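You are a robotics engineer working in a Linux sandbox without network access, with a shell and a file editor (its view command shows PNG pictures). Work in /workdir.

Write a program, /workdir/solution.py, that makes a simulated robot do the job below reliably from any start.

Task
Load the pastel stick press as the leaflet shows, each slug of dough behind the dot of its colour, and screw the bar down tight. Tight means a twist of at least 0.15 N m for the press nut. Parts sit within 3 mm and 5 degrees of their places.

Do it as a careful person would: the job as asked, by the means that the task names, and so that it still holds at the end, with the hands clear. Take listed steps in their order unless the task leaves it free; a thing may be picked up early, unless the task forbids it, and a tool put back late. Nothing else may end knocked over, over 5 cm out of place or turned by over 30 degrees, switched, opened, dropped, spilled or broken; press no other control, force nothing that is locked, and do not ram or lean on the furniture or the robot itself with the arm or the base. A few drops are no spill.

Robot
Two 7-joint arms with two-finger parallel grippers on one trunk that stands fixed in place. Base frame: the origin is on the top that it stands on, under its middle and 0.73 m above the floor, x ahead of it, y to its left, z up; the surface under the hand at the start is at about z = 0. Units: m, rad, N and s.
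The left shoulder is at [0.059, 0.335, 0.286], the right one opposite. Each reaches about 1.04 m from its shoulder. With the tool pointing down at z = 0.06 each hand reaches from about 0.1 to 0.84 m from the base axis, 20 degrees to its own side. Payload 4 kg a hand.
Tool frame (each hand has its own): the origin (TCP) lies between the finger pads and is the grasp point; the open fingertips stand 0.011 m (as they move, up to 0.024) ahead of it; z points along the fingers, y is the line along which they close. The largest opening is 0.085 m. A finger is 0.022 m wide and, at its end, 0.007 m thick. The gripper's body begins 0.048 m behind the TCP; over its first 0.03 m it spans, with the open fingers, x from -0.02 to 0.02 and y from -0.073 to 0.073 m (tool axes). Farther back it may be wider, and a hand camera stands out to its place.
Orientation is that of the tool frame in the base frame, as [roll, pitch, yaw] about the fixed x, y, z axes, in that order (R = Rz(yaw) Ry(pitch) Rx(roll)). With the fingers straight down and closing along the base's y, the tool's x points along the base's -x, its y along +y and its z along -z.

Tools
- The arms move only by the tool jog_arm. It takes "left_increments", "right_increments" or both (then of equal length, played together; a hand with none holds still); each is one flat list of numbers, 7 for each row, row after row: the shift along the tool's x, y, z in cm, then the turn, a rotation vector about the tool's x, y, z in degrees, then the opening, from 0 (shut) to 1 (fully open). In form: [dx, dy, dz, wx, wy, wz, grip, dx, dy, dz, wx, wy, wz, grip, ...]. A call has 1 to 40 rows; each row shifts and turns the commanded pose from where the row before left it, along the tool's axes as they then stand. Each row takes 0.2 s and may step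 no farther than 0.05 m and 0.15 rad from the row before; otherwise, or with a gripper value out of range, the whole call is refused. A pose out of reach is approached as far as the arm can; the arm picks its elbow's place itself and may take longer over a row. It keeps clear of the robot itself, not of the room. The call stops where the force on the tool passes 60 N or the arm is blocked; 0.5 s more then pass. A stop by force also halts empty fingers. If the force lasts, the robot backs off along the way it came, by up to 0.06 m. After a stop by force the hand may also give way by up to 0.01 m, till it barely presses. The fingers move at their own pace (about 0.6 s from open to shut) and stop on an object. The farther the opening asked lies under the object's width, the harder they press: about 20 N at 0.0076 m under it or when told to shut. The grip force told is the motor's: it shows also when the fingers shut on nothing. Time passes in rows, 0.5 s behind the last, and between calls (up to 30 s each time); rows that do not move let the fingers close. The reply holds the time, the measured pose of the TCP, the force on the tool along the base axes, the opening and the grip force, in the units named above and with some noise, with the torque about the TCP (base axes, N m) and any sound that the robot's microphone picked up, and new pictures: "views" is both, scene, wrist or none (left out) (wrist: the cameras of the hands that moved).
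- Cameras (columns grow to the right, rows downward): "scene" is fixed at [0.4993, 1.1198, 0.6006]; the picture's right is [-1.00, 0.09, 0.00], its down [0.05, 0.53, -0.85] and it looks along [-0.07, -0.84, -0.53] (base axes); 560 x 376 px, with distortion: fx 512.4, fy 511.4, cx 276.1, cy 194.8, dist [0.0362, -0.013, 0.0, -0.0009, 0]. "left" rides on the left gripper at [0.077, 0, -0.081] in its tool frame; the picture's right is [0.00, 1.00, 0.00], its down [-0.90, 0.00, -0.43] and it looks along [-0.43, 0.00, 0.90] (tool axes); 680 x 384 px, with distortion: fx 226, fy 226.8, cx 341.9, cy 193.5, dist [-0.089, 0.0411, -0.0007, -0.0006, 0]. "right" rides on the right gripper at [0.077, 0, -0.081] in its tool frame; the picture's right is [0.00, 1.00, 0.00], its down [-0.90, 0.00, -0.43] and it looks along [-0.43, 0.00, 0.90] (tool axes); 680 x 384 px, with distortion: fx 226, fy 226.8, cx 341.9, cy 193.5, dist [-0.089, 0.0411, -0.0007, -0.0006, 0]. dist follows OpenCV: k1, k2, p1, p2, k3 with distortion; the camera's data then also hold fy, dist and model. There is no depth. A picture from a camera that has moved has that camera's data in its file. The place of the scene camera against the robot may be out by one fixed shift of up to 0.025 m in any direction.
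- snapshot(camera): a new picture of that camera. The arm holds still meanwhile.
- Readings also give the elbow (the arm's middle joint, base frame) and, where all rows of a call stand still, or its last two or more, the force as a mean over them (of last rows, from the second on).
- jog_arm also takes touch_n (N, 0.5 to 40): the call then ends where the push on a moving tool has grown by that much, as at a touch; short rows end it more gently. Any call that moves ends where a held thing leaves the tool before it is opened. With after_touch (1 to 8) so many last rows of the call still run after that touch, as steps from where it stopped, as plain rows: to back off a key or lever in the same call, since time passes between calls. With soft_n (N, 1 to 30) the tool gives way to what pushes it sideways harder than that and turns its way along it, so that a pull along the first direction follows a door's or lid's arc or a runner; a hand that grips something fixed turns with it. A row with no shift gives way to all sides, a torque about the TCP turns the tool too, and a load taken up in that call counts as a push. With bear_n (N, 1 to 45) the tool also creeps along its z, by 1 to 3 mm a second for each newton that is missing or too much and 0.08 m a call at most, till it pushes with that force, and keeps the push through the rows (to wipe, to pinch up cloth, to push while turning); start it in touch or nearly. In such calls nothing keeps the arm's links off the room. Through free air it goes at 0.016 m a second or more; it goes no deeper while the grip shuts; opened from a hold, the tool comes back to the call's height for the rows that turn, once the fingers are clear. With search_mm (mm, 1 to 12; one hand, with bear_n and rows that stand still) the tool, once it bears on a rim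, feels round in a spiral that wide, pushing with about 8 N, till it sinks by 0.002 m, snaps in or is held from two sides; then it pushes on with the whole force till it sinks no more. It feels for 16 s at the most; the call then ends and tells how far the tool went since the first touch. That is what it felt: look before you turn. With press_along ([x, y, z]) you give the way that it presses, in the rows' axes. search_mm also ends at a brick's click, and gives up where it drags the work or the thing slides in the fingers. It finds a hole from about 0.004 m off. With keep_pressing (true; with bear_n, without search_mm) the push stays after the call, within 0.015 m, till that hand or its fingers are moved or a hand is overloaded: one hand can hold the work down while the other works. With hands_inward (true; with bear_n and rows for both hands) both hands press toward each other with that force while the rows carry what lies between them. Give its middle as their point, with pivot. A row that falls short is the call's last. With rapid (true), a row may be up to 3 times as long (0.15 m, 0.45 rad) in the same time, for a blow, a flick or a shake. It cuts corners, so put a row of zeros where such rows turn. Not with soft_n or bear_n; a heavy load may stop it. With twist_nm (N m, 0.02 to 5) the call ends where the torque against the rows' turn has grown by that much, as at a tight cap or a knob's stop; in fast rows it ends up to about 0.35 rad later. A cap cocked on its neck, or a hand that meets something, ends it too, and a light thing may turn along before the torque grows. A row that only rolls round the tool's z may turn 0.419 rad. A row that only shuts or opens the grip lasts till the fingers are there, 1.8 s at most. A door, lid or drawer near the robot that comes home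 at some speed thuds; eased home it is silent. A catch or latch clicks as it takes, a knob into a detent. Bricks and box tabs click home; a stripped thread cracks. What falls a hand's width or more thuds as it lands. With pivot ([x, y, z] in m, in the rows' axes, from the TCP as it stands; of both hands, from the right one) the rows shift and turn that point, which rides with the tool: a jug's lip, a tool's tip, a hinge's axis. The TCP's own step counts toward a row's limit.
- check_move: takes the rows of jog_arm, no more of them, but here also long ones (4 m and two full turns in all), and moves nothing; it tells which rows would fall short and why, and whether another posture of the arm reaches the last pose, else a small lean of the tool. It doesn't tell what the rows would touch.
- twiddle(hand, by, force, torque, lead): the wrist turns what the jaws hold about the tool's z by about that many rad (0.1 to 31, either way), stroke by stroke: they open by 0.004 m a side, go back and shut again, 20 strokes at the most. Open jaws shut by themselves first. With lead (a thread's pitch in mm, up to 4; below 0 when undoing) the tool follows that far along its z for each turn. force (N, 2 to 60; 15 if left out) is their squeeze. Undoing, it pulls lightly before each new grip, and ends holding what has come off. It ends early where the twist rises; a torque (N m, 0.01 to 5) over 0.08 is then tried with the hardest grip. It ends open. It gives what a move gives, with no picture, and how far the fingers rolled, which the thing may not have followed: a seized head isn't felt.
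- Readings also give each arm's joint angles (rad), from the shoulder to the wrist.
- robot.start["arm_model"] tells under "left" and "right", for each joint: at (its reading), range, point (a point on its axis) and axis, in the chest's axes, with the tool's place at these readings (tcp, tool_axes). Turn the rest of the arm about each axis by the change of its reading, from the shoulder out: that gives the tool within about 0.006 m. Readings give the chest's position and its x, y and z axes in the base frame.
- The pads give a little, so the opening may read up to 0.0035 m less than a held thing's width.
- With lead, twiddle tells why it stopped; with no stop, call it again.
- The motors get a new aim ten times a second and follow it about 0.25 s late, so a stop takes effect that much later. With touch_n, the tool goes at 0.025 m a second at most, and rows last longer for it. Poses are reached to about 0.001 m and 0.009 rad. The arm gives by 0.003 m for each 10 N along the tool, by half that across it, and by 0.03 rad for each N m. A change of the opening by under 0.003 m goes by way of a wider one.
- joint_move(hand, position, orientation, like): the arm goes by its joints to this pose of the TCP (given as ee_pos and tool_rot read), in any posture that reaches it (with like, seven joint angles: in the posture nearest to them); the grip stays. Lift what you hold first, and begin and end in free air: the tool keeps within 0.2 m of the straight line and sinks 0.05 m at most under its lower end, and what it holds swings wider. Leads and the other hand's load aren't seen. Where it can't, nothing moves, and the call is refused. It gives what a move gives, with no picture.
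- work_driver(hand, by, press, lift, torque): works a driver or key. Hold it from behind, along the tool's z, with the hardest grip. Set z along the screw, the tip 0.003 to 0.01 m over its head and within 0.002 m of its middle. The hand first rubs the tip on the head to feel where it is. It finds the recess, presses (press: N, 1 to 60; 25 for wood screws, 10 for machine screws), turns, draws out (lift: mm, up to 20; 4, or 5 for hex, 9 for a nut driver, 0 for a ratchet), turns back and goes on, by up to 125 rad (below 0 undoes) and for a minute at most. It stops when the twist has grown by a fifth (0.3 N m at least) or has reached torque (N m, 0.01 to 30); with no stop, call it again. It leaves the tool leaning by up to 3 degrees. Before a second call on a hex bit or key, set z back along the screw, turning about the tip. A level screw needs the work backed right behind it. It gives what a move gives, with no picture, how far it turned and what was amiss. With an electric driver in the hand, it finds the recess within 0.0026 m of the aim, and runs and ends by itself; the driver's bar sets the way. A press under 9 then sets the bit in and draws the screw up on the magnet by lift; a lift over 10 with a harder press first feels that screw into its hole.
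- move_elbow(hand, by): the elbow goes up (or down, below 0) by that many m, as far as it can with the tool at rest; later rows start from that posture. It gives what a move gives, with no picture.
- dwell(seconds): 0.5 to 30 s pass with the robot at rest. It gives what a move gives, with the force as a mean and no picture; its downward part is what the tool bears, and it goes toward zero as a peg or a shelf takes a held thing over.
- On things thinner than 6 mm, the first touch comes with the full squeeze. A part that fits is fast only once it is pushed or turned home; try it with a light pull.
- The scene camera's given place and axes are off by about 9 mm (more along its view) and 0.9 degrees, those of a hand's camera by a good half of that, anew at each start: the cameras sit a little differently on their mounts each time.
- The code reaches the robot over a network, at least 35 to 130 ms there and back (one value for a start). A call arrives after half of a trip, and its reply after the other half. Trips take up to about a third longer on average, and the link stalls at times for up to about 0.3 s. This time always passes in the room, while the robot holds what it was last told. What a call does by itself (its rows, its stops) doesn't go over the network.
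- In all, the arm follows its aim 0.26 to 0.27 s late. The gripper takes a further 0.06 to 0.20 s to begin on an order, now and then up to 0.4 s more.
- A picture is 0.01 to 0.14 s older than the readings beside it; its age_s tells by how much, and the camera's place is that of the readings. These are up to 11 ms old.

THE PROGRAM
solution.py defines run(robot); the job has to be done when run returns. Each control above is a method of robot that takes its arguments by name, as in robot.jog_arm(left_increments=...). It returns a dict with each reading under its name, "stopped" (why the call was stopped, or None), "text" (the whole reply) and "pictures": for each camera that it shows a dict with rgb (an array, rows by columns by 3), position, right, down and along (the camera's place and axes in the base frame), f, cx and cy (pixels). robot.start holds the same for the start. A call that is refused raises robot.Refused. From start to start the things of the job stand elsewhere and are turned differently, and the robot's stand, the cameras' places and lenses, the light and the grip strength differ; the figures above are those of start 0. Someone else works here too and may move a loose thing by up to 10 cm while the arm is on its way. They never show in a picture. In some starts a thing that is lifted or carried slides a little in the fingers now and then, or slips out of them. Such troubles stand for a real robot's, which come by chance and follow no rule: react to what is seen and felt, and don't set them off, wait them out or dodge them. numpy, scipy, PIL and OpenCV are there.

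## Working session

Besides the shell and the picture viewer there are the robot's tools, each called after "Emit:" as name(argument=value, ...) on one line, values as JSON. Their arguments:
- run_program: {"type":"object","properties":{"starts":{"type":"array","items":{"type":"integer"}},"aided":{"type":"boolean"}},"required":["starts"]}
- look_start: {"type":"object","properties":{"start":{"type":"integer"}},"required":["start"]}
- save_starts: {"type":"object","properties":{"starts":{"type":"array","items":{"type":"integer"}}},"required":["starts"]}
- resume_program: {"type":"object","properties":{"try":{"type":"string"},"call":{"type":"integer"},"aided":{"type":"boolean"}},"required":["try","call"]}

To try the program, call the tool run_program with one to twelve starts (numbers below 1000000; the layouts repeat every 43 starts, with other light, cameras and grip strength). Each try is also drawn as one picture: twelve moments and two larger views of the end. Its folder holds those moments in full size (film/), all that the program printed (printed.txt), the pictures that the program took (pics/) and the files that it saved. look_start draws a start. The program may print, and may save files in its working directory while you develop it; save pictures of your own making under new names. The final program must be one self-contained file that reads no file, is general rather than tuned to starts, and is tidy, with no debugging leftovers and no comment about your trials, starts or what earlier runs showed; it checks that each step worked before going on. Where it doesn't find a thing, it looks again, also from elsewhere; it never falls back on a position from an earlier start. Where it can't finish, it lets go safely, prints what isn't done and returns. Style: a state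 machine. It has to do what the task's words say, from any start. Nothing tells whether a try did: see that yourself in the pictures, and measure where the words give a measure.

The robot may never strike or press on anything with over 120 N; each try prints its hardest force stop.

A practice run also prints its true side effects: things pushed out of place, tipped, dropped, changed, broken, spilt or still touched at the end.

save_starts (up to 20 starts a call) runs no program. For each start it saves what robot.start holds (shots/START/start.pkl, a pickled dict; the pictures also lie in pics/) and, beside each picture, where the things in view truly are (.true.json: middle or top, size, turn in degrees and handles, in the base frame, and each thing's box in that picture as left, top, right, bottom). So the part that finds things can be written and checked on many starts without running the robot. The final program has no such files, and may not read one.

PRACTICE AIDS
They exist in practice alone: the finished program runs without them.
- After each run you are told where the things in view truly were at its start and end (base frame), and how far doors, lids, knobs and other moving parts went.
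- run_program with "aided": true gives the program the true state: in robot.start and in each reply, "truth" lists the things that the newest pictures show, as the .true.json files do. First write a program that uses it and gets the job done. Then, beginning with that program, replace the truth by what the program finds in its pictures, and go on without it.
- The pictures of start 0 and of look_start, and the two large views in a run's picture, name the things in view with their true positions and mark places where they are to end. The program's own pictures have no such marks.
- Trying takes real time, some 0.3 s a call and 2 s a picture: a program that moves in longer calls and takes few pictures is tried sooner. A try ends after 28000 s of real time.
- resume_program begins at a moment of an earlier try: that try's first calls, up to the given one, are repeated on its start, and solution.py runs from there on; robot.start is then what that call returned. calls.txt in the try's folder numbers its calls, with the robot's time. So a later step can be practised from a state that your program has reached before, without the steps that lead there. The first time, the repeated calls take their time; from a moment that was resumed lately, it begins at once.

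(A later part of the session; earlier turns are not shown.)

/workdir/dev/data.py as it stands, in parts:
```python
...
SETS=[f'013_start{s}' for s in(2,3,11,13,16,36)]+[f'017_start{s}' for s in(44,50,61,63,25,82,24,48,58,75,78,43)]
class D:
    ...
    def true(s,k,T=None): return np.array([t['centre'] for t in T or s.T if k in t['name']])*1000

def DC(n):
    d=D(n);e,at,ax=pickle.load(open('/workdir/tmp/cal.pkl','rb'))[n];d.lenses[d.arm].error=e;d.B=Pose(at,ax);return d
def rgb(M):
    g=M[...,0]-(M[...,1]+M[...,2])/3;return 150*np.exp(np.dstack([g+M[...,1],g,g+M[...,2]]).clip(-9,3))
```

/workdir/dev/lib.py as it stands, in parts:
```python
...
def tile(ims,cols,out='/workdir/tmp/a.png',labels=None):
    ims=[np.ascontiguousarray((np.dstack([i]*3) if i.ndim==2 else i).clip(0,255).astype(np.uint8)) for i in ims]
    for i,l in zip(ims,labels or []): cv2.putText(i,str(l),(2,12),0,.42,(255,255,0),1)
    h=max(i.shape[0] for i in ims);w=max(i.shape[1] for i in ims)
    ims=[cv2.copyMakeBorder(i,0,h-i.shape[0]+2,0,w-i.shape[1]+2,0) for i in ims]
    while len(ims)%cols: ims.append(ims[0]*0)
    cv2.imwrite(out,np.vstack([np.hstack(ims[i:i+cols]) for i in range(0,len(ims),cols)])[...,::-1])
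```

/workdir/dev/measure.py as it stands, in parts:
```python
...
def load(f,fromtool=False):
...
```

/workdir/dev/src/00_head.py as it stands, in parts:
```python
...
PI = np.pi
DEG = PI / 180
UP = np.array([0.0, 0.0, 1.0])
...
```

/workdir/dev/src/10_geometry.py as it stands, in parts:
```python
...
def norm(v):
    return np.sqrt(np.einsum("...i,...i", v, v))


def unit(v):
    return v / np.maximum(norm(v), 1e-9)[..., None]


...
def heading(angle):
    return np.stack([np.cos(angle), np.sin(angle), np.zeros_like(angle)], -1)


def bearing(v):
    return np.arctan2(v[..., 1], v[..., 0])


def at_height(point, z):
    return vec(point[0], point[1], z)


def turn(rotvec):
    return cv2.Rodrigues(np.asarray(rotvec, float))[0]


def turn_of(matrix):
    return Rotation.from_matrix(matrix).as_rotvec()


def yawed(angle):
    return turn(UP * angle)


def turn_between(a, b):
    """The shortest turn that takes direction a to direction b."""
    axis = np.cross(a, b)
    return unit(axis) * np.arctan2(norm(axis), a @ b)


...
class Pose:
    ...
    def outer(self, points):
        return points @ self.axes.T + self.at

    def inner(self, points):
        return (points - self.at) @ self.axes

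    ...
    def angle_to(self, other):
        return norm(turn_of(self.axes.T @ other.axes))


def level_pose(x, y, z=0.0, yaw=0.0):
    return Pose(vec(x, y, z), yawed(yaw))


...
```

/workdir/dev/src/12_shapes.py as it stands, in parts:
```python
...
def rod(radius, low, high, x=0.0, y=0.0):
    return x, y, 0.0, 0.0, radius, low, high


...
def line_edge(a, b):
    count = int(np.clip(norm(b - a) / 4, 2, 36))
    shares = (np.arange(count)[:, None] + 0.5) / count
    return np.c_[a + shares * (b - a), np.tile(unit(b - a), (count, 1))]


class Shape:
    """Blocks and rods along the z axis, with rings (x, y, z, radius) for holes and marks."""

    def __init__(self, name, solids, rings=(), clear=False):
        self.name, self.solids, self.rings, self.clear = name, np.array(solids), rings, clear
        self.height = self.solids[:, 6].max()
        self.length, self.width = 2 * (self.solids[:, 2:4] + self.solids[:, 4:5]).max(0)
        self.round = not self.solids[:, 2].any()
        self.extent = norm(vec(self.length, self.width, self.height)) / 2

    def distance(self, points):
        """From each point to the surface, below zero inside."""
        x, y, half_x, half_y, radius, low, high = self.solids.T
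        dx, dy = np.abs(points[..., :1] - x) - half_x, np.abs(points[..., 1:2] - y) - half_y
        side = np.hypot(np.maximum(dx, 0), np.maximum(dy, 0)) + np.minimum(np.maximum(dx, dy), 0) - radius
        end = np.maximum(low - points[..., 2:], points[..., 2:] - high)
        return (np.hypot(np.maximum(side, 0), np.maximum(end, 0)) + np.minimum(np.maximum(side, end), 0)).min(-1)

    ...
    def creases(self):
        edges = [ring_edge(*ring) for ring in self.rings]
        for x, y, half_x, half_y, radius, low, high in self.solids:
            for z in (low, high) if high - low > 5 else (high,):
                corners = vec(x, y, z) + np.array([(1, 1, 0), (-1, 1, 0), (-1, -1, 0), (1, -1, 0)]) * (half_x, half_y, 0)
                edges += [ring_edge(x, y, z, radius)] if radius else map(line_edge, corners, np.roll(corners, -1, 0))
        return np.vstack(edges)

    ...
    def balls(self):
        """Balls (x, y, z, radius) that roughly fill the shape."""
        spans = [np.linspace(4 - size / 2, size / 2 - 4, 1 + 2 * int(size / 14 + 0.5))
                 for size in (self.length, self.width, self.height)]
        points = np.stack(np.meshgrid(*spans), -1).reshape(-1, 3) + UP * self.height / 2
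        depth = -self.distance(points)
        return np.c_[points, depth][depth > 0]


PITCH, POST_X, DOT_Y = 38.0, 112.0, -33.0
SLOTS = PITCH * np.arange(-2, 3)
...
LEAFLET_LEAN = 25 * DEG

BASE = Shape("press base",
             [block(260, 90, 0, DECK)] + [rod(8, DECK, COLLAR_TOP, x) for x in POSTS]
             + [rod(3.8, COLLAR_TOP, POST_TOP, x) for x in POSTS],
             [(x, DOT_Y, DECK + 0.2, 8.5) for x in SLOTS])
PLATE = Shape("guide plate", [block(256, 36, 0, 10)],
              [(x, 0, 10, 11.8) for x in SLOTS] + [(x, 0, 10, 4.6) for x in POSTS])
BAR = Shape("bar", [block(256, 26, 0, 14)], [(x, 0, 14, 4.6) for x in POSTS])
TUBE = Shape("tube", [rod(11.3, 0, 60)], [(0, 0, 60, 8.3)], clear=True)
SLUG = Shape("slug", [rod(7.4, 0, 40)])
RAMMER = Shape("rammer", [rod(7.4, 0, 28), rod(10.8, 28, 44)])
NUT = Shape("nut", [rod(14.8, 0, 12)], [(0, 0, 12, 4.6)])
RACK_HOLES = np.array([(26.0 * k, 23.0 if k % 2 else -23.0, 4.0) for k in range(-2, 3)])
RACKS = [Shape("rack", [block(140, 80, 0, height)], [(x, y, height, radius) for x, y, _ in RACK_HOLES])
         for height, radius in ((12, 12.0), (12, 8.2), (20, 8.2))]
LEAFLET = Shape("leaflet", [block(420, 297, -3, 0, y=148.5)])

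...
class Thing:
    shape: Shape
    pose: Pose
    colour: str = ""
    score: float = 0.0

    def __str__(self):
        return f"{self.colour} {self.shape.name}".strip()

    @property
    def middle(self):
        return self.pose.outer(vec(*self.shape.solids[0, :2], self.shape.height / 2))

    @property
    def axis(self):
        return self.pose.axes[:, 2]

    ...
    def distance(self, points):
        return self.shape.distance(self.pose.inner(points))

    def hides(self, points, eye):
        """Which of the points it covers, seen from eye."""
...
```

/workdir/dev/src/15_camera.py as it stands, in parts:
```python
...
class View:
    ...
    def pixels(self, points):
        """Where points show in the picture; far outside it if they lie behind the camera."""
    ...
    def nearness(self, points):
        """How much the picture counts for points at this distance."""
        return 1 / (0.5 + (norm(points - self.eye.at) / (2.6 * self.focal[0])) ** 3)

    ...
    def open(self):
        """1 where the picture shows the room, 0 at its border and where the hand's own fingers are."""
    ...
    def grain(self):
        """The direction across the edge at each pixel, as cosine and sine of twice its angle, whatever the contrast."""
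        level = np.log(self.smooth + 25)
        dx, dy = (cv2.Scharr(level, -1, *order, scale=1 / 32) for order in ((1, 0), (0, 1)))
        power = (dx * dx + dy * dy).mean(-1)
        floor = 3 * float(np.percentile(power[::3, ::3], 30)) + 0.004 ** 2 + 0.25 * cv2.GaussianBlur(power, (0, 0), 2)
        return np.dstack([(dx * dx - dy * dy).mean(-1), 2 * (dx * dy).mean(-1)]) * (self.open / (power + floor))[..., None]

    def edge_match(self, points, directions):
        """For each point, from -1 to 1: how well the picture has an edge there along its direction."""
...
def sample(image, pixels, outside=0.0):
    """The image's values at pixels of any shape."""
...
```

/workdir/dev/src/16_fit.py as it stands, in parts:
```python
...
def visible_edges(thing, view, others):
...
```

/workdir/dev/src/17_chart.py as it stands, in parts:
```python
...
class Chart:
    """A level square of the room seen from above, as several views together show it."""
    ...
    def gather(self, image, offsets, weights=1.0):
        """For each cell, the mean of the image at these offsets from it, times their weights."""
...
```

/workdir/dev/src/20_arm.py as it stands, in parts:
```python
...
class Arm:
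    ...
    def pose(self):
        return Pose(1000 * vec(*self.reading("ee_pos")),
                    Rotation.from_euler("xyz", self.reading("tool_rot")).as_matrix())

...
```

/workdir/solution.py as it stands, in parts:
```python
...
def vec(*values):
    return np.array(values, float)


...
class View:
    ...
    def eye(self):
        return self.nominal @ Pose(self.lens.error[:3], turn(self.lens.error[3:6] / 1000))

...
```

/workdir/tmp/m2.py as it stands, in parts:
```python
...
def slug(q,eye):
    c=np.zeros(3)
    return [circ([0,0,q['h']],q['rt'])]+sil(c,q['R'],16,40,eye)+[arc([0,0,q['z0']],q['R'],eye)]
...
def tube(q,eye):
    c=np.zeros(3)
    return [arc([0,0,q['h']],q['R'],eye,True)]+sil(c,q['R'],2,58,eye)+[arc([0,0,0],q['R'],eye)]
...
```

View /workdir/tmp/a.png

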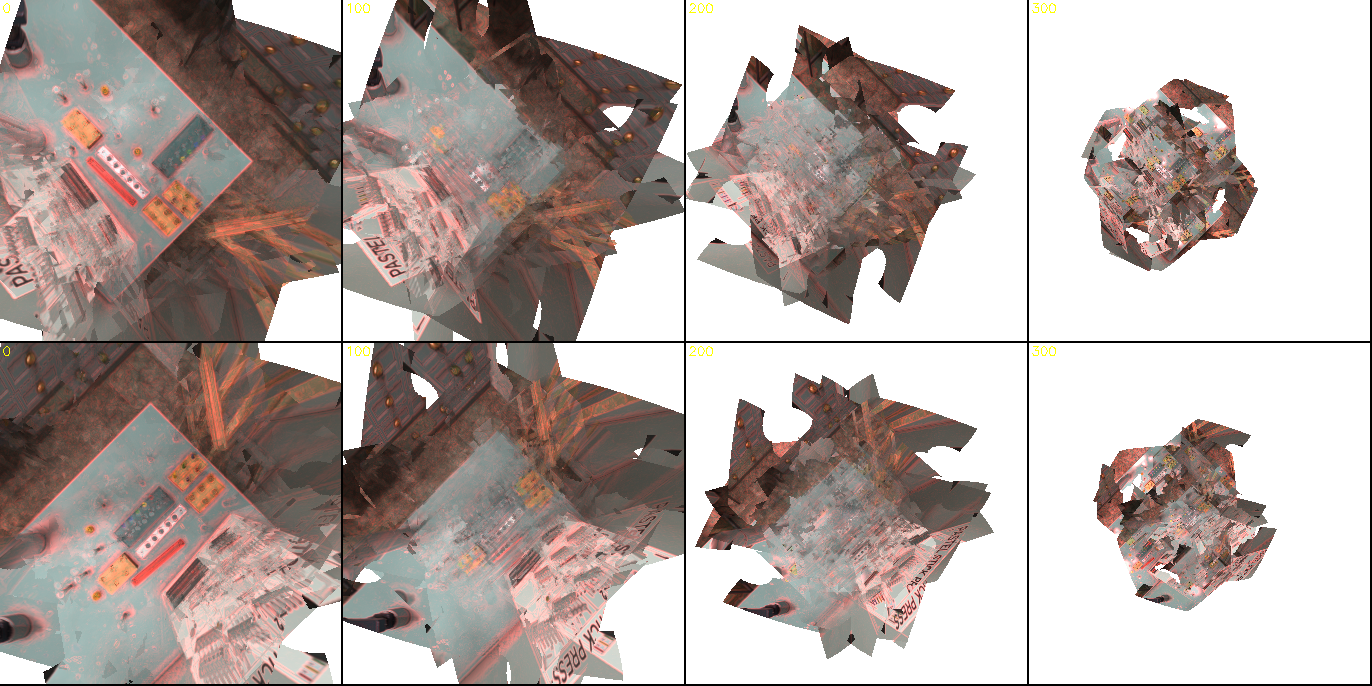

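```bash
cd /workdir
python3 - <<'E'
p='/workdir/dev/src/12_shapes.py';s=open(p).read()
s=s.replace('''    def __init__(self, name, solids, rings=(), clear=False):
        self.name, self.solids, self.rings, self.clear = name, np.array(solids), rings, clear
''','''    def __init__(self, name, colour, solids, rings=()):
        self.name, self.colour, self.solids, self.rings = name, colour, np.array(solids), rings
        self.clear = colour == "clear"
''')
s=s.replace('Shape("press base",','Shape("press base", "dark teal",').replace('"guide plate", ','"guide plate", "steel", ').replace('"bar", ','"bar", "red", ').replace('"tube", ','"tube", "clear", ').replace(', clear=True','')
s=s.replace('SLUG = Shape("slug", [rod(7.4, 0, 40)])','SLUGS = [Shape(f"{colour} slug", colour, [rod(7.4, 0, 40)]) for colour in ("red", "yellow", "green", "blue", "purple")]')
s=s.replace('"rammer", ','"rammer", "steel", ').replace('"nut", ','"nut", "brass", ').replace('"rack", ','"rack", "wood", ').replace('"leaflet", ','"leaflet", "paper", ')
s=s.replace('''    colour: str = ""
    score: float = 0.0

    def __str__(self):
        return f"{self.colour} {self.shape.name}".strip()
''','''    score: float = 0.0
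''')
open(p,'w').write(s)
E
cat > dev/src/18_find.py <<'E'
HUES = {"red": (0.95, -0.07, 0.3), "yellow": (0.09, -1.15, 0.25), "green": (-0.64, -0.72, 0.25),
        "blue": (-0.45, 0.64, 0.25), "purple": (0.43, 0.74, 0.25), "brass": (0.14, -0.77, 0.17),
        "wood": (0.17, -0.4, 0.12), "steel": (-0.02, -0.03, 0.08), "paper": (-0.02, -0.05, 0.07),
        "dark teal": (-0.3, 0.0, 0.1), "bench": (-0.17, -0.02, 0.06)}        # redness, blueness, tolerance
VEIL_TONE, VEIL_DENSITY = np.float32([-0.62, -0.2, 0.03]), 0.33              # a clear tube dims all toward this tone


def likeness(tones, colour):
    redness, blueness, tolerance = HUES[colour]
    return np.exp(-((tones[..., 1] - redness) ** 2 + (tones[..., 2] - blueness) ** 2) / (2 * tolerance ** 2))


def veiling(inside, beside):
    """From 0 to 1: how much the tones inside look like those beside them seen through a clear tube."""
    stress = np.float32([1, 1.5, 1.5])
    seen, expected = (inside - beside) * stress, VEIL_DENSITY * (VEIL_TONE - beside) * stress
    return np.maximum(2 * (seen * expected).sum(-1) / (norm(seen) ** 2 + norm(expected) ** 2 + 0.002), 0) ** 2


def round_evidence(shape, middles, axes, view):
    """For a round part at each of many places: how its outline and its colour match the view, and how much shows."""
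    middles, axes = np.float32(middles[:, None]), np.float32(axes[:, None])
    sight = unit(np.float32(view.eye.at) - middles)
    side = unit(np.cross(axes, sight))
    near = np.cross(side, axes) * np.sign((axes * sight).sum(-1, keepdims=True))
    heights = vec(0.15, 0.33, 0.5, 0.72, 0.88) * shape.height
    radii = np.float32([[shape.solids[shape.solids[:, 6] > height][0, 4] - shape.clear] for height in heights])
    spine = middles + np.float32(heights - shape.height / 2)[:, None] * axes
    half = np.float32(shape.height / 2) * axes

    def tones(points):
        return sample(view.tones, view.pixels(points))

    (left, shown_left), (right, shown_right) = (view.edge_match(spine + way * radii * side, axes) for way in (-1, 1))
    outline = (0.3 * np.minimum(left, right) + 0.12 * (left + right)).mean(1)
    cos, sin = (np.float32(f(vec(50, 75, 105, 130) * DEG))[:, None] for f in (np.cos, np.sin))
    for end, radius, out in ((middles - half, radii[0], near), (middles + half, radii[-1], -near)):
        outline += 0.23 * view.edge_match(end + radius * (cos * side + sin * out), cos * out - sin * side)[0].mean(1)
    inside = [tones(spine + way * radii * side) for way in (-0.55, 0.55)]
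    beside = [tones(spine + way * (radii + 5) * side) for way in (-1, 1)]
    if shape.clear:
        colour = np.minimum(*map(veiling, inside, beside)).mean(1)
    else:
        colour = sum(likeness(tone, shape.colour) for tone in inside).mean(1) / 2
    if shape.colour == "steel":
        gleam = tones(np.concatenate([spine, middles + half], 1))[..., 0].max(1) - np.minimum(*beside)[..., 0].mean(1)
        colour *= np.clip(0.5 + 3 * gleam, 0.2, 1.2)
    return outline, colour, (shown_left * shown_right).mean(1)


def resemblance(shape, middles, axes, views, screens=()):
    """From 0 to about 0.8: how well the views agree on a round part at each of these places."""
    outline, colour, total = 0.0, 0.0, 0.3
    for view in views:
        *evidence, shown = round_evidence(shape, middles, axes, view)
        weight = shown * view.nearness(middles)
        for screen in screens:
            weight *= ~screen.hides(middles, view.eye.at)
        outline, colour, total = outline + weight * evidence[0], colour + weight * evidence[1], total + weight
    return np.sqrt(np.maximum(outline * colour, 0)) / total


def peaks(places, scores, count, apart):
    """The indices of the best scores whose places lie apart."""
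    scores, chosen = scores.copy(), []
    while len(chosen) < count and scores.max(initial=0) > 0:
        chosen.append(scores.argmax())
        scores[norm(places - places[chosen[-1]]) < apart] = 0
    return chosen


def climb(shape, middles, axes, views, screens, loose):
    """Round parts at the best-looking places near these; only loose ones may rise and tilt."""
    dice, each = np.random.default_rng(0), np.arange(len(middles))
    for size in (4, 3, 3, 2, 1, 0.5) if loose else (2, 0.7):
        steps = dice.normal(0, size, (160 if loose else 40, 6)) * (1, 1, loose, loose, loose, loose)
        steps[0] = 0
        middles, axes = middles[:, None] + steps[:, :3], unit(axes[:, None] + steps[:, 3:] / 20)
        scores = resemblance(shape, middles.reshape(-1, 3), axes.reshape(-1, 3), views, screens).reshape(len(each), -1)
        middles, axes = middles[each, scores.argmax(1)], axes[each, scores.argmax(1)]
    return [Thing(shape, Pose(middle - axis * shape.height / 2, turn(turn_between(UP, axis + 1e-6))), score)
            for middle, axis, score in zip(middles, axes, scores.max(1))]


def patch(length, width, y=0.0):
    return np.array([(a, y + b, 0) for a in np.linspace(-length / 2, length / 2, 2 + int(length / 4))
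                     for b in np.linspace(-width / 2, width / 2, 2 + int(width / 4))])


def flat_pattern(shape):
    """What a flat thing shows on a chart: its edges, and where it has and has not its colours."""
    if shape is LEAFLET:
        return (line_edge(vec(-210, 0, 0), vec(210, 0, 0)),
                [(["paper"], patch(420, 40, 30), 1.0), (["paper"], patch(420, 20, -20), -1.0)])
    edges = shape.creases[np.abs(shape.creases[:, 2] - shape.solids[0, 6]) < 1]
    face = patch(shape.length - 8, shape.width - 8)
    if shape is BASE:
        dots = np.vstack([patch(6, 6, DOT_Y) + (x, 0, 0) for x in SLOTS])
        return edges, [([shape.colour], face, 0.4), ([slug.colour for slug in SLUGS], dots, 0.8),
                       ([slug.colour for slug in SLUGS], dots + (PITCH / 2, 0, 0), -0.8)]
    return edges, [([shape.colour], face, 1.0)]


def flat_guesses(shape, chart, count):
    """The places on the chart that look most like the shape."""
    edges, paint = flat_pattern(shape)
    hues = [sum(likeness(chart.tones, colour) for colour in colours) for colours, _, _ in paint]
    best, best_yaw = np.zeros((2, *chart.count.shape))
    for yaw in np.arange(0, 180 if shape in (PLATE, BAR) else 360, 1000 / shape.length) * DEG:
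        spin, angles = yawed(yaw).T, 2 * (bearing(edges[:, 3:]) + yaw)
        outline = -sum(chart.gather(chart.grain[..., i], edges[:, :3] @ spin, f(angles)) for i, f in enumerate((np.cos, np.sin)))
        colour = sum(chart.gather(hue, points @ spin, weight) for hue, (_, points, weight) in zip(hues, paint))
        scores = np.sqrt(np.maximum(outline, 0) * np.maximum(colour, 0))
        best, best_yaw = np.maximum(best, scores), np.where(scores > best, yaw, best_yaw)
    places = chart.points.reshape(-1, 3)
    lean = Pose(vec(0, 0, 0), turn(vec(PI / 2 - LEAFLET_LEAN if shape is LEAFLET else 0, 0, 0)))
    return [Thing(shape, level_pose(*places[i, :2], 0, best_yaw.flat[i]) @ lean, best.flat[i])
            for i in peaks(places, best.ravel(), count, min(shape.width * 0.8, 64) if shape is not LEAFLET else 12)]


def outline_match(thing, views, others=()):
    """From 0 to about 0.7: how well the views show edges where the thing's should be."""
    match, total = 0.0, 10.0
    for view in views:
        edges = visible_edges(thing, view, others)
        weight = view.nearness(thing.middle)
        match += weight * view.edge_match(thing.pose.outer(edges[:, :3]), edges[:, 3:] @ thing.pose.axes.T)[0].sum()
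        total += weight * len(edges)
    return match / total


E
cat > tmp/f.py <<'E'
import sys;sys.path.insert(0,'dev')
from data import *
for n in SETS[int(sys.argv[1])::2]:
    d=D(n);t=time.time();c=vec(470,np.sign(d.B.at[1])*350,12);C=Chart(d.survey,c,1100,2.5)
    g=flat_guesses(BASE,C,2);print(n,'uncal base',vec(*[x.score for x in g]),norm(g[0].pose.at-d.B.at).round(),round(g[0].pose.angle_to(d.B)/DEG),end=' ')
    d=DC(n);C=Chart(d.survey,c,1100,2.5)
    for s,k in((BASE,2),(PLATE,2),(BAR,2),(RACKS[0],4)):
        g=flat_guesses(s,C,k);print(s.name[-4:],vec(*[x.score for x in g]),end=' ')
    g=flat_guesses(LEAFLET,C,8)
    for x in g: fit([x],d.survey,play=LEVEL_PLAY*3,reach=8);fit([x],d.survey);x.score=outline_match(x,d.survey)
    x=max(g,key=lambda x:x.score);p=x.pose;fit([x],d.survey,play=LOOSE_PLAY)
    print('\n    leaf',vec(*[x.score for x in g]),p.at.round(),round(bearing(p.axes[:,0])/DEG),p.inner(x.pose.at).round(),(turn_of(p.axes.T@x.pose.axes)/DEG).round(1),round(time.time()-t))
E
export OMP_NUM_THREADS=1 OPENBLAS_NUM_THREADS=1; python3 tmp/f.py 0 > /tmp/0 2>&1 & python3 tmp/f.py 1 >/tmp/1 2>&1; wait; cat /tmp/0 /tmp/1
```

```text
013_start2 uncal base [0.34 0.21] 4.0 0 base [0.66 0.43] late [0.73 0.58] bar [0.52 0.4 ] rack [0.78 0.57 0.53 0.3 ] 
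    leaf [0.58 0.58 0.32 0.42 0.29 0.29 0.26 0.25] [ 283. -547.    0.] 136 [-0.  3.  4.] [-1.7  0.1 -0.1] 26
013_start11 uncal base [0.35 0.23] 3.0 2 base [0.59 0.41] late [0.66 0.57] bar [0.59 0.48] rack [0.71 0.54 0.51 0.32] 
    leaf [0.56 0.56 0.56 0.4  0.31 0.28 0.23 0.26] [618. 250.   0.] -133 [0. 2. 3.] [-1.4  0.1  0.4] 31
013_start16 uncal base [0.48 0.3 ] 1.0 2 base [0.62 0.43] late [0.63 0.53] bar [0.61 0.47] rack [0.77 0.57 0.54 0.31] 
    leaf [0.53 0.53 0.53 0.38 0.28 0.26 0.25 0.27] [ 256. -550.    0.] 139 [-0.  3.  4.] [-0.4 -0.3  0.4] 30
017_start44 uncal base [0.26 0.19] 10.0 0 base [0.64 0.42] late [0.53 0.46] bar [0.55 0.47] rack [0.7  0.51 0.51 0.32] 
    leaf [0.57 0.57 0.42 0.42 0.41 0.27 0.26 0.24] [568. 129.   0.] -139 [-0.  1.  2.] [-0.3  0.5 -0.4] 30
017_start61 uncal base [0.54 0.36] 2.0 1 base [0.61 0.42] late [0.73 0.6 ] bar [0.6  0.49] rack [0.69 0.56 0.54 0.3 ] 
    leaf [0.54 0.46 0.54 0.41 0.32 0.29 0.28 0.25] [663. 360.   0.] -134 [0. 2. 2.] [-1.   0.5 -0.5] 30
017_start25 uncal base [0.55 0.36] 0.0 1 base [0.64 0.43] late [0.71 0.56] bar [0.68 0.51] rack [0.73 0.55 0.51 0.32] 
    leaf [0.55 0.4  0.53 0.26 0.4  0.3  0.25 0.25] [630. 240.   0.] -135 [0. 3. 3.] [-0.3  0.6 -0.3] 34
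017_start24 uncal base [0.22 0.15] 11.0 1 base [0.67 0.45] late [0.63 0.54] bar [0.6  0.46] rack [0.71 0.55 0.51 0.32] 
    leaf [0.62 0.62 0.46 0.62 0.32 0.36 0.29 0.27] [701. 289.   0.] -137 [0. 2. 3.] [-0.3  0.  -0.1] 33
017_start58 uncal base [0.39 0.24] 2.0 2 base [0.59 0.4 ] late [0.64 0.55] bar [0.65 0.5 ] rack [0.78 0.56 0.49 0.3 ] 
    leaf [0.57 0.57 0.42 0.32 0.28 0.26 0.28 0.25] [ 311. -574.    0.] 125 [0. 4. 6.] [-5. -0.  0.] 28
017_start78 uncal base [0.51 0.34] 2.0 1 base [0.63 0.41] late [0.7  0.56] bar [0.59 0.48] rack [0.7  0.54 0.52 0.32] 
    leaf [0.61 0.61 0.44 0.61 0.3  0.35 0.28 0.25] [686. 252.   0.] -134 [0. 2. 3.] [-0.2  0.6 -0.4] 32
013_start3 uncal base [0.22 0.14] 8.0 1 base [0.64 0.42] late [0.72 0.58] bar [0.66 0.51] rack [0.78 0.55 0.48 0.3 ] 
    leaf [0.58 0.58 0.58 0.3  0.29 0.27 0.25 0.23] [ 318. -590.    0.] 141 [0. 3. 3.] [-0.4  0.1  0.1] 27
013_start13 uncal base [0.45 0.27] 2.0 0 base [0.62 0.41] late [0.64 0.56] bar [0.66 0.5 ] rack [0.7  0.53 0.51 0.31] 
    leaf [0.61 0.61 0.33 0.61 0.29 0.33 0.28 0.26] [691. 281.   0.] -132 [-0.  2.  2.] [-0.3  0.6 -0.7] 32
013_start36 uncal base [0.52 0.33] 5.0 1 base [0.71 0.44] late [0.6  0.53] bar [0.61 0.47] rack [0.77 0.58 0.51 0.29] 
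    leaf [0.55 0.55 0.55 0.41 0.3  0.32 0.26 0.24] [ 328. -573.    0.] 127 [0. 4. 4.] [-1.   0.1 -0.1] 30
017_start50 uncal base [0.2  0.15] 7.0 1 base [0.64 0.42] late [0.6  0.51] bar [0.7  0.53] rack [0.69 0.55 0.53 0.31] 
    leaf [0.61 0.46 0.61 0.32 0.44 0.3  0.28 0.32] [694. 320.   0.] -133 [0. 3. 5.] [-0.4  0.3 -0.3] 29
017_start63 uncal base [0.54 0.35] 1.0 1 base [0.64 0.43] late [0.69 0.56] bar [0.55 0.47] rack [0.7  0.54 0.51 0.34] 
    leaf [0.57 0.57 0.57 0.46 0.31 0.43 0.27 0.36] [669. 317.   0.] -142 [1. 2. 3.] [-0.7  0.8 -0.6] 30
017_start82 uncal base [0.65 0.41] 1.0 0 base [0.65 0.43] late [0.64 0.57] bar [0.68 0.51] rack [0.76 0.58 0.5  0.29] 
    leaf [0.58 0.58 0.58 0.32 0.33 0.3  0.27 0.32] [ 270. -562.    0.] 134 [0. 4. 5.] [-0.6 -0.1  0.1] 36
017_start48 uncal base [0.37 0.25] 5.0 0 base [0.7  0.44] late [0.65 0.56] bar [0.6  0.48] rack [0.77 0.55 0.49 0.3 ] 
    leaf [0.58 0.58 0.45 0.31 0.33 0.32 0.3  0.32] [ 421. -698.    0.] 132 [0. 3. 3.] [-0.3  0.6 -0.6] 32
017_start75 uncal base [0.65 0.47] 1.0 1 base [0.62 0.44] late [0.73 0.6 ] bar [0.64 0.5 ] rack [0.71 0.53 0.51 0.3 ] 
    leaf [0.59 0.59 0.43 0.43 0.43 0.28 0.25 0.31] [703. 289.   0.] -131 [-0.  2.  2.] [-0.6  0.6 -0.6] 30
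017_start43 uncal base [0.23 0.15] 11.0 1 base [0.59 0.38] late [0.69 0.58] bar [0.66 0.5 ] rack [0.7  0.51 0.51 0.3 ] 
    leaf [0.53 0.53 0.53 0.42 0.29 0.26 0.28 0.24] [536. 178.   0.] -133 [0. 3. 3.] [-1.1 -0.2  0.1] 31
```

```bash
cd /workdir && sed -i 's/block(420, 297, -3, 0, y=148.5)/block(420, 297, -1, 3, y=151)/' dev/src/12_shapes.py && cat > dev/src/19_bench.py <<'E'
# ---------------------------------------------------------------- what is known of the bench

CLEARLY, FAINTLY = 0.42, 0.22          # scores at which a thing counts as seen


class Bench:
    """The bench top and the things on it."""

    def __init__(self):
        self.frame = level_pose(0, 0)
        self.low, self.high = vec(-2000, -2000), vec(2000, 2000)
        self.things = []
        self.seats = {}                # the parts on the press, with their poses on its base

    def every(self, *shapes):
        return [thing for thing in self.things if thing.shape in shapes]

    def loose(self, *shapes):
        return [thing for thing in self.every(*shapes) if thing not in self.seats]

    def besides(self, *things):
        return [thing for thing in self.things if thing not in things]

    @property
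    def base(self):
        return self.every(BASE)[0]

    def overhang(self, points):
        """How far points lie beyond each of the bench's four sides."""
        local = self.frame.inner(points)[..., :2]
        return np.concatenate([local - self.high, self.low - local], -1)

    def trace_outline(self, views, centre):
        chart = Chart(views, at_height(centre, 0), 1500, 5)
        mask = (likeness(chart.tones, "bench") > 0.5) & (chart.count > 1)
        labels, _ = ndimage.label(ndimage.binary_opening(mask, iterations=2))
        top = np.isin(labels, np.flatnonzero(np.bincount(labels.ravel()) > 150)[1:])
        hull = cv2.convexHull(np.float32(chart.points[top][:, :2]))
        sides = np.diff(cv2.approxPolyDP(hull, 8, True)[:, 0], axis=0, prepend=hull[-1]).astype(float)
        self.frame = level_pose(0, 0, 0, np.angle(norm(sides) ** 3 @ np.exp(4j * bearing(sides))) / 4)
        local = self.frame.inner(chart.points[top])[:, :2]
        self.low, self.high = local.min(0), local.max(0)

    def ground(self, points):
        """The height on which a thing would rest at each of the points."""
        heights = np.zeros(points.shape[:-1])
        for thing in self.every(BASE, PLATE, BAR, *RACKS):
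            top = thing.pose.at[2] + thing.shape.solids[0, 6]
            heights = np.maximum(heights, top * (thing.distance(points * (1, 1, 0) + UP * (top - 3)) < 0))
        return heights

    def room(self, points):
        """The distance from each point to the nearest thing; nothing off the bench."""
        nearest = np.min([thing.distance(points) for thing in self.things], 0)
        return nearest * (self.overhang(points).max(-1) < 10)

    def resting_places(self, shape, centre, size, toppled):
        """Middles and axes with which a round part could rest in a square about centre."""
        span = np.arange(-size / 2, size / 2 + 1, 6 if toppled else 4)
        spots = (at_height(centre, 0) + np.stack(np.meshgrid(span, span, [0.0]), -1)).reshape(-1, 3)
        spots = spots[self.overhang(spots).max(-1) < 10]
        holes = [hole for rack in self.every(*RACKS) for hole in rack.pose.outer(RACK_HOLES)
                 if np.abs(hole - centre)[:2].max() < size / 2]
        standing = np.vstack([spots + np.outer(self.ground(spots), UP), *holes]) + UP * shape.height / 2
        places = [(standing, UP)] + [(standing, -UP)] * (toppled and shape is RAMMER)
        for axis in heading(np.arange(0, 360 if shape is RAMMER else 180, 18) * DEG) if toppled else ():
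            rest = self.ground(spots + vec(-0.3, 0, 0.3)[:, None, None] * shape.height * axis).mean(0)
            places.append((spots + np.outer(rest + shape.solids[:, 4].mean(), UP), axis))
        middles = np.vstack([middles for middles, _ in places])
        axes = np.vstack([np.tile(axis, (len(middles), 1)) for middles, axis in places])
        free = self.room(middles) > min(shape.solids[0, 4], shape.height / 2) - 3
        return middles[free], axes[free]

    def round_candidates(self, shape, views, centre, size, toppled=False):
        """Round parts of this shape that show near centre and are not yet known, the likeliest first."""
        middles, axes = self.resting_places(shape, centre, size, toppled)
        screens = self.every(LEAFLET)
        scores = np.zeros(len(middles))
        for first in range(0, len(middles), 8000):
            batch = slice(first, first + 8000)
            scores[batch] = resemblance(shape, middles[batch], axes[batch], views)
        best = peaks(middles, scores, 2 + int(size / 120), 20)
        found = climb(shape, middles[best], axes[best], views, screens, toppled) if best else []
        return sorted(found, key=lambda thing: -thing.score)

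    def flat_candidates(self, shapes, views, chart, count):
        """Flat things of these like shapes that show on the chart and are not yet known, the likeliest first."""
        found = []
        for guess in flat_guesses(shapes[0], chart, count):
            for shape in shapes:
                for yaw in (0, PI) if shape in RACKS else (0,):
                    thing = Thing(shape, guess.pose @ level_pose(0, 0, 0, yaw))
                    fit([thing], views, play=3 * LEVEL_PLAY, reach=6)
                    thing.score = outline_match(thing, views) * guess.score ** 0.3
                    found.append(thing)
        return sorted(found, key=lambda thing: -thing.score)

    def adopt(self, candidates, count, least=FAINTLY):
        """Takes up to count of the candidates as real, where no other thing is."""
        taken = []
        for thing in candidates:
            core = thing.pose.outer(thing.shape.balls[:, :3])
            if len(taken) < count and thing.score >= least and all(
                    np.mean(other.distance(core) < 0) < 0.2 for other in self.things):
                self.things.append(thing)
                taken.append(thing)
        return taken


E
cat > tmp/w.py <<'E'
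import sys;sys.path.insert(0,'dev')
from data import *
ALL=[BASE,PLATE,BAR,LEAFLET,*RACKS,TUBE,RAMMER,NUT,*SLUGS]
for n in SETS[int(sys.argv[1])::2]:
    d=DC(n);t=time.time();c=vec(470,np.sign(d.B.at[1])*350,12);C=Chart(d.survey,c,1000,3);b=Bench();b.trace_outline(d.survey,c);V=d.survey
    print(n,round(bearing(b.frame.axes[:,0])/DEG),b.low.round(),b.high.round(),end=' ')
    for s,k,m in(([BASE],2,1),([LEAFLET],5,1),([PLATE],2,1),([BAR],2,1),(RACKS,4,3)):
        print(vec(*[x.score for x in b.adopt(b.flat_candidates(s,V,C,k),m)]),end='')
    print([RACKS.index(x.shape) for x in b.every(*RACKS)],round(time.time()-t));o=[]
    for s,m,k in[(s,1,'slug') for s in SLUGS]+[(NUT,2,''),(RAMMER,5,'rammer'),(TUBE,5,'tube')]:
        g=b.round_candidates(s,V,c,1000);a=b.adopt(g,m);r=[x.score for x in g if x not in a]+[0]
        o.append(f"{s.name[:3]} {min([x.score for x in a]+[9]):.2f}/{r[0]:.2f}"+(f" e{max(min(norm(x.middle-p) for x in a) for p in (d.true(k) if m>1 else [d.true(k)[SLUGS.index(s)]])):.0f}" if k else ''))
    print('   ',*o,round(time.time()-t))
    pickle.dump(([(ALL.index(x.shape),x.pose.at,x.pose.axes,x.score) for x in b.things],b.frame.axes,b.low,b.high),open(f'tmp/w_{n}.pkl','wb'))
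E
cat > dev/par.sh <<'E'
export OMP_NUM_THREADS=1 OPENBLAS_NUM_THREADS=1; python3 $1 0 > /tmp/0 2>&1 & python3 $1 1 >/tmp/1 2>&1; wait; cat /tmp/0 /tmp/1
E
sh dev/par.sh tmp/w.py
```

```text
numpy/_core/fromnumeric.py:3860: RuntimeWarning: Mean of empty slice.
  return _methods._mean(a, axis=axis, dtype=dtype,
numpy/_core/_methods.py:144: RuntimeWarning: invalid value encountered in scalar divide
  ret = ret.dtype.type(ret / rcount)
013_start2 -44 [-197. -444.] [1051.  367.] [0.54][][0.68][0.64][0.68 0.68 0.51][0, 2, 1] 23
    red 0.58/0.19 e0 yel 0.64/0.25 e1 gre 0.57/0.18 e1 blu 0.63/0.23 e1 pur 0.67/0.21 e1 nut 0.63/0.25 ram 0.59/0.35 e1 tub 0.43/0.33 e2 45
013_start11 45 [-162. -484.] [949. 314.] [0.53][][0.66][0.67][0.66 0.66 0.52][0, 2, 1] 22
    red 0.65/0.20 e1 yel 0.67/0.30 e0 gre 0.59/0.24 e0 blu 0.63/0.24 e1 pur 0.66/0.17 e0 nut 0.55/0.24 ram 0.58/0.37 e1 tub 0.46/0.37 e1 39
013_start16 -42 [-206. -446.] [866. 374.] [0.54][][0.61][0.67][0.68 0.67 0.51][2, 0, 1] 14
    red 0.63/0.22 e0 yel 0.65/0.27 e1 gre 0.57/0.18 e1 blu 0.61/0.24 e0 pur 0.65/0.15 e1 nut 0.69/0.25 ram 0.57/0.35 e1 tub 0.45/0.30 e1 27
017_start44 45 [-199. -531.] [852. 267.] [0.56][][0.62][0.66][0.66 0.65 0.5 ][0, 2, 1] 12
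    red 0.57/0.19 e8 yel 0.60/0.25 e1 gre 0.56/0.18 e1 blu 0.66/0.22 e0 pur 0.64/0.17 e1 nut 0.51/0.25 ram 0.50/0.33 e1 tub 0.52/0.30 e1 26
017_start61 -43 [-320. -134.] [ 495. 1055.] [0.52][][0.66][0.67][0.67 0.66 0.51][2, 0, 1] 14
    red 0.63/0.24 e0 yel 0.69/0.32 e0 gre 0.55/0.19 e1 blu 0.59/0.22 e0 pur 0.63/0.12 e1 nut 0.70/0.25 ram 0.61/0.33 e1 tub 0.43/0.35 e1 33
017_start25 -42 [-267. -218.] [548. 856.] [0.53][][0.68][0.69][0.67 0.64 0.5 ][0, 2, 1] 16
    red 0.64/0.26 e1 yel 0.68/0.25 e1 gre 0.57/0.20 e1 blu 0.60/0.23 e1 pur 0.62/0.19 e1 nut 0.53/0.22 ram 0.34/0.32 e72 tub 0.30/0.28 e46 33
017_start24 44 [-119. -531.] [954. 282.] [0.57][][0.68][0.67][0.67 0.66 0.51][0, 2, 1] 17
    red 0.61/0.24 e0 yel 0.65/0.19 e0 gre 0.60/0.20 e0 blu 0.65/0.24 e0 pur 0.68/0.23 e1 nut 0.49/0.23 ram 0.58/0.39 e1 tub 0.33/0.28 e2 36
017_start58 -45 [-191. -432.] [1047.  364.] [0.52][][0.65][0.69][0.69 0.66 0.51][0, 2, 1] 14
    red 0.59/0.33 e1 yel 0.63/0.21 e1 gre 0.60/0.21 e0 blu 0.68/0.21 e0 pur 0.70/0.14 e0 nut 0.56/0.24 ram 0.59/0.39 e1 tub 0.49/0.29 e1 31
017_start78 -43 [-267. -264.] [548. 957.] [0.55][][0.67][0.66][0.65 0.64 0.52][0, 2, 1] 15
    red 0.61/0.24 e1 yel 0.67/0.22 e1 gre 0.58/0.20 e0 blu 0.65/0.23 e1 pur 0.66/0.17 e0 nut 0.56/0.23 ram 0.54/0.34 e1 tub 0.57/0.34 e1 35
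numpy/_core/fromnumeric.py:3860: RuntimeWarning: Mean of empty slice.
  return _methods._mean(a, axis=axis, dtype=dtype,
numpy/_core/_methods.py:144: RuntimeWarning: invalid value encountered in scalar divide
  ret = ret.dtype.type(ret / rcount)
013_start3 -44 [-211. -445.] [1051.  367.] [0.53][][0.68][0.69][0.68 0.67 0.49][0, 2, 1] 18
    red 0.59/0.26 e0 yel 0.61/0.21 e1 gre 0.61/0.18 e0 blu 0.68/0.19 e1 pur 0.67/0.14 e0 nut 0.53/0.24 ram 0.58/0.38 e1 tub 0.39/0.31 e2 44
013_start13 -44 [-267. -202.] [ 540. 1001.] [0.54][][0.67][0.68][0.68 0.65 0.5 ][0, 2, 1] 22
    red 0.61/0.33 e0 yel 0.65/0.27 e1 gre 0.58/0.21 e1 blu 0.67/0.21 e1 pur 0.67/0.13 e0 nut 0.47/0.25 ram 0.55/0.37 e1 tub 0.56/0.31 e1 41
013_start36 -44 [-226. -445.] [951. 369.] [0.54][][0.65][0.67][0.66 0.66 0.48][2, 0, 1] 13
    red 0.62/0.20 e0 yel 0.65/0.23 e0 gre 0.56/0.21 e0 blu 0.57/0.25 e1 pur 0.63/0.24 e1 nut 0.54/0.24 ram 0.56/0.36 e2 tub 0.54/0.32 e1 27
017_start50 -45 [-318. -116.] [ 485. 1050.] [0.54][][0.67][0.7][0.67 0.66 0.51][0, 2, 1] 13
    red 0.61/0.27 e0 yel 0.64/0.24 e1 gre 0.59/0.20 e0 blu 0.65/0.22 e1 pur 0.67/0.14 e1 nut 0.61/0.29 ram 0.52/0.38 e1 tub 0.56/0.29 e1 32
017_start63 -44 [-316. -163.] [ 490. 1001.] [0.53][][0.68][0.66][0.67 0.66 0.5 ][0, 2, 1] 16
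    red 0.60/0.25 e0 yel 0.63/0.26 e0 gre 0.57/0.20 e0 blu 0.64/0.20 e1 pur 0.67/0.13 e1 nut 0.58/0.26 ram 0.55/0.41 e1 tub 0.56/0.32 e1 33
017_start82 -44 [-221. -445.] [953. 369.] [0.53][][0.66][0.7][0.67 0.67 0.5 ][2, 0, 1] 16
    red 0.62/0.28 e0 yel 0.64/0.24 e1 gre 0.60/0.20 e1 blu 0.63/0.20 e1 pur 0.66/0.12 e1 nut 0.68/0.24 ram 0.60/0.36 e1 tub 0.66/0.32 e1 33
017_start48 -43 [-202. -453.] [1060.  369.] [0.57][][0.65][0.68][0.69 0.67 0.49][0, 2, 1] 17
    red 0.63/0.27 e1 yel 0.65/0.19 e0 gre 0.61/0.24 e1 blu 0.65/0.27 e1 pur 0.68/0.17 e0 nut 0.49/0.24 ram 0.60/0.37 e2 tub 0.42/0.32 e1 36
017_start75 -43 [-269. -201.] [ 549. 1007.] [0.54][][0.7][0.68][0.69 0.66 0.51][0, 2, 1] 13
    red 0.63/0.34 e1 yel 0.66/0.20 e1 gre 0.63/0.18 e1 blu 0.67/0.20 e0 pur 0.69/0.13 e0 nut 0.60/0.25 ram 0.57/0.34 e2 tub 0.43/0.35 e1 33
017_start43 -44 [-263. -192.] [545. 901.] [0.53][][0.67][0.69][0.64 0.63 0.5 ][0, 2, 1] 15
    red 0.66/0.31 e1 yel 0.67/0.24 e1 gre 0.60/0.18 e1 blu 0.63/0.20 e1 pur 0.65/0.15 e1 nut 0.70/0.23 ram 0.58/0.34 e1 tub 0.41/0.34 e1 34
```

```bash
cd /workdir && python3 - <<'E'
p='/workdir/dev/src/12_shapes.py';s=open(p).read()
s=s.replace('''        spans = [np.linspace(4 - size / 2, size / 2 - 4, 1 + 2 * int(size / 14 + 0.5))
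                 for size in (self.length, self.width, self.height)]
        points = np.stack(np.meshgrid(*spans), -1).reshape(-1, 3) + UP * self.height / 2
''','''        spans = [np.linspace(-1, 1, 1 + int(size / 14 + 0.5) * 2) * max(size / 2 - 4, 0)
                 for size in (self.length, self.width, self.height)]
        points = np.stack(np.meshgrid(*spans), -1).reshape(-1, 3) + self.middle
''').replace('''        self.round = not''','''        self.middle = vec(*self.solids[0, :2], self.height / 2)
        self.round = not''').replace("self.pose.outer(vec(*self.shape.solids[0, :2], self.shape.height / 2))","self.pose.outer(self.shape.middle)")
open(p,'w').write(s)
p='/workdir/dev/src/19_bench.py';s=open(p).read()
a=s.index("        hull = cv2");b=s.index("        local = self.frame.inner(chart")
s=s[:a]+'''        top = ndimage.binary_fill_holes(top)
        rim = ndimage.binary_dilation(top) & ~ndimage.binary_erosion(top)
        self.frame = level_pose(0, 0, 0, np.angle(np.sum((chart.grain[rim] @ (1, 1j)) ** 2)) / 4)
'''+s[b:]
open(p,'w').write(s)
E
sh dev/par.sh tmp/w.py | grep -v '^   ' | cut -c1-70 | head -8; grep -A1 start25 /tmp/0
cat >> dev/data.py <<'E'
ALL=[BASE,PLATE,BAR,LEAFLET,*RACKS,TUBE,RAMMER,NUT,*SLUGS]
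def world(n):
    T,ax,lo,hi=pickle.load(open(f'/workdir/tmp/w_{n}.pkl','rb'));b=Bench();b.frame=Pose(vec(0,0,0),ax);b.low,b.high=lo,hi
    b.things=[Thing(ALL[i],Pose(at,a),s) for i,at,a,s in T];return b
def overlay(v,things,scale=1,col=(255,0,255)):
    im=cv2.resize(v.rgb,None,fx=scale,fy=scale,interpolation=cv2.INTER_CUBIC)
    for t in things:
        e=visible_edges(t,v,things)
        for p in (v.pixels(t.pose.outer(e[:,:3]))+.5)*scale-.5:
            x,y=np.rint(p).astype(int);im[y,x]=col
    return im
def crop(v,things,c,r=40,scale=3):
    im=cv2.copyMakeBorder(overlay(v,things,scale),*[r*scale]*4,0);x,y=np.rint(np.clip(v.pixels(c),0,v.rgb.shape[1::-1])*scale).astype(int);return im[y:y+2*r*scale,x:x+2*r*scale]
E
cat > tmp/l.py <<'E'
import sys;sys.path.insert(0,'dev')
from data import *
d=DC('017_start44');print([(v.n,d.true('slug',v.truth)[:1]) for v in d.survey+d.base])
n='017_start25';d=DC(n);b=world(n);b.things=[t for t in b.things if t.score>.4];t=time.time()
g=b.round_candidates(RAMMER,d.survey,vec(470,350,0),1000,True);print(time.time()-t,[t for t in d.T if t['tilt']>20])
for x in g[:3]: print(x.score,x.middle,x.axis)
ims=[crop(v,g[:1],g[0].middle,25,4) for v in d.survey[:6]]
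for n in('013_start11','013_start13'):
    d=DC(n);seen={}
    for v in d.close:
        for t in v.truth:
            if t['tilt']>20: seen.setdefault((t['name'],*np.round(t['centre'],2).tolist()),[t]).append(v)
    for k,(t,*vs) in seen.items():
        c=1000*vec(*t['centre']);vs=[v for v in vs if sample(v.open,v.pixels(c))>.99 and v.eye.at[2]>150]
        if len(vs)<3: continue
        vs=vs[::max(1,len(vs)//5)][:6];b=world(n);b.things=b.every(BASE,PLATE,BAR,LEAFLET,*RACKS)
        g=sorted([x for s in([TUBE] if 'tube' in k[0] else SLUGS) for x in b.round_candidates(s,vs,c,200,True) if not x.upright],key=lambda x:-x.score)
        print(k,c,t['tilt'],t['yaw'],[(round(x.score,2),x.middle.round(),x.axis) for x in g[:2]]);ims+=([crop(v,g[:1],c,25,4) for v in vs]*2)[:6]
tile(ims,6)
E
python3 tmp/l.py
```

```text
013_start2 -44 [-197. -444.] [1051.  366.] [0.54][0.49][0.68][0.64][0.
013_start11 45 [-162. -484.] [949. 313.] [0.53][0.47][0.66][0.67][0.66
013_start16 -44 [-218. -438.] [853. 367.] [0.54][0.45][0.61][0.67][0.6
017_start44 44 [-194. -531.] [858. 279.] [0.56][0.45][0.62][0.66][0.66
017_start61 45 [-143. -483.] [1048.  318.] [0.52][0.46][0.66][0.67][0.
017_start25 44 [-221. -534.] [851. 271.] [0.53][0.45][0.68][0.69][0.67
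017_start24 43 [-115. -530.] [957. 289.] [0.57][0.5][0.68][0.67][0.67 
017_start58 44 [ -413. -1056.] [383. 199.] [0.52][0.47][0.65][0.69][0.
017_start25 44 [-221. -534.] [851. 271.] [0.53][0.45][0.68][0.69][0.67 0.64 0.5 ][0, 2, 1] 20
    red 0.64/0.26 e1 yel 0.68/0.25 e1 gre 0.57/0.20 e1 blu 0.60/0.23 e1 pur 0.62/0.19 e1 nut 0.53/0.22 ram 0.32/0.32 e72 tub 0.30/0.28 e46 40
[(4, array([[583., 486.,  24.]])), (5, array([[583., 486.,  24.]])), (6, array([[583., 486.,  24.]])), (7, array([[583., 486.,  24.]])), (8, array([[583., 486.,  24.]])), (9, array([[583., 486.,  24.]])), (10, array([[583., 486.,  24.]])), (11, array([[583., 486.,  24.]])), (12, array([[583., 486.,  24.]])), (13, array([[583., 486.,  24.]])), (14, array([[583., 486.,  24.]])), (16, array([[583., 486.,  24.]])), (19, array([[583., 486.,  24.]])), (20, array([[583., 486.,  24.]])), (21, array([[583., 486.,  24.]])), (22, array([[583., 486.,  24.]]))]
24.31997060775757 [{'name': 'rammer', 'centre': [0.216, 0.057, 0.01], 'size': [0.022, 0.022, 0.044], 'yaw': -22.0, 'tilt': 83, 'foot_top_z': [-0.005, 0.026]}]
0.7127137583253479 [214.83  57.17  14.65] [-0.81 -0.57 -0.14]
0.49166082540005424 [485.57 282.    10.21] [-0.67  0.74 -0.08]
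0.48573168841571107 [457.54 256.49  10.84] [-0.66  0.74 -0.12]
('pastel dough slug', 0.59, 0.6, 0.02) [593. 597.  19.] 89 -49.0 [(np.float64(0.57), array([591., 598.,  20.]), array([ 0.77,  0.62, -0.13])), (np.float64(0.38), array([585., 599.,  30.]), array([0.17, 0.63, 0.76]))]
('pastel dough slug', 0.43, 0.54, 0.01) [429. 540.   7.] 90 -146.0 [(np.float64(0.72), array([429., 541.,   8.]), array([-0.56,  0.83,  0.01])), (np.float64(0.71), array([429., 541.,   8.]), array([-0.58,  0.81,  0.06]))]
('pastel dough slug', 0.53, 0.63, 0.02) [527. 626.  16.] 121 -129.0 [(np.float64(0.66), array([527., 627.,  17.]), array([-0.55,  0.63, -0.55])), (np.float64(0.61), array([591., 599.,  21.]), array([ 0.76,  0.65, -0.07]))]
('pastel dough slug', 0.57, 0.62, 0.02) [575. 617.  17.] 126 -161.0 [(np.float64(0.54), array([674., 604.,  31.]), array([-0.11, -0.22,  0.97])), (np.float64(0.53), array([672., 661.,  17.]), array([ 0.22,  0.77, -0.61]))]
('mould tube', 0.58, 0.41, 0.02) [582. 407.  21.] 90 -65.0 [(np.float64(0.32), array([508., 325.,  27.]), array([-0.06,  0.21,  0.98])), (np.float64(0.25), array([673., 391.,   5.]), array([ 0.83,  0.5 , -0.23]))]
```

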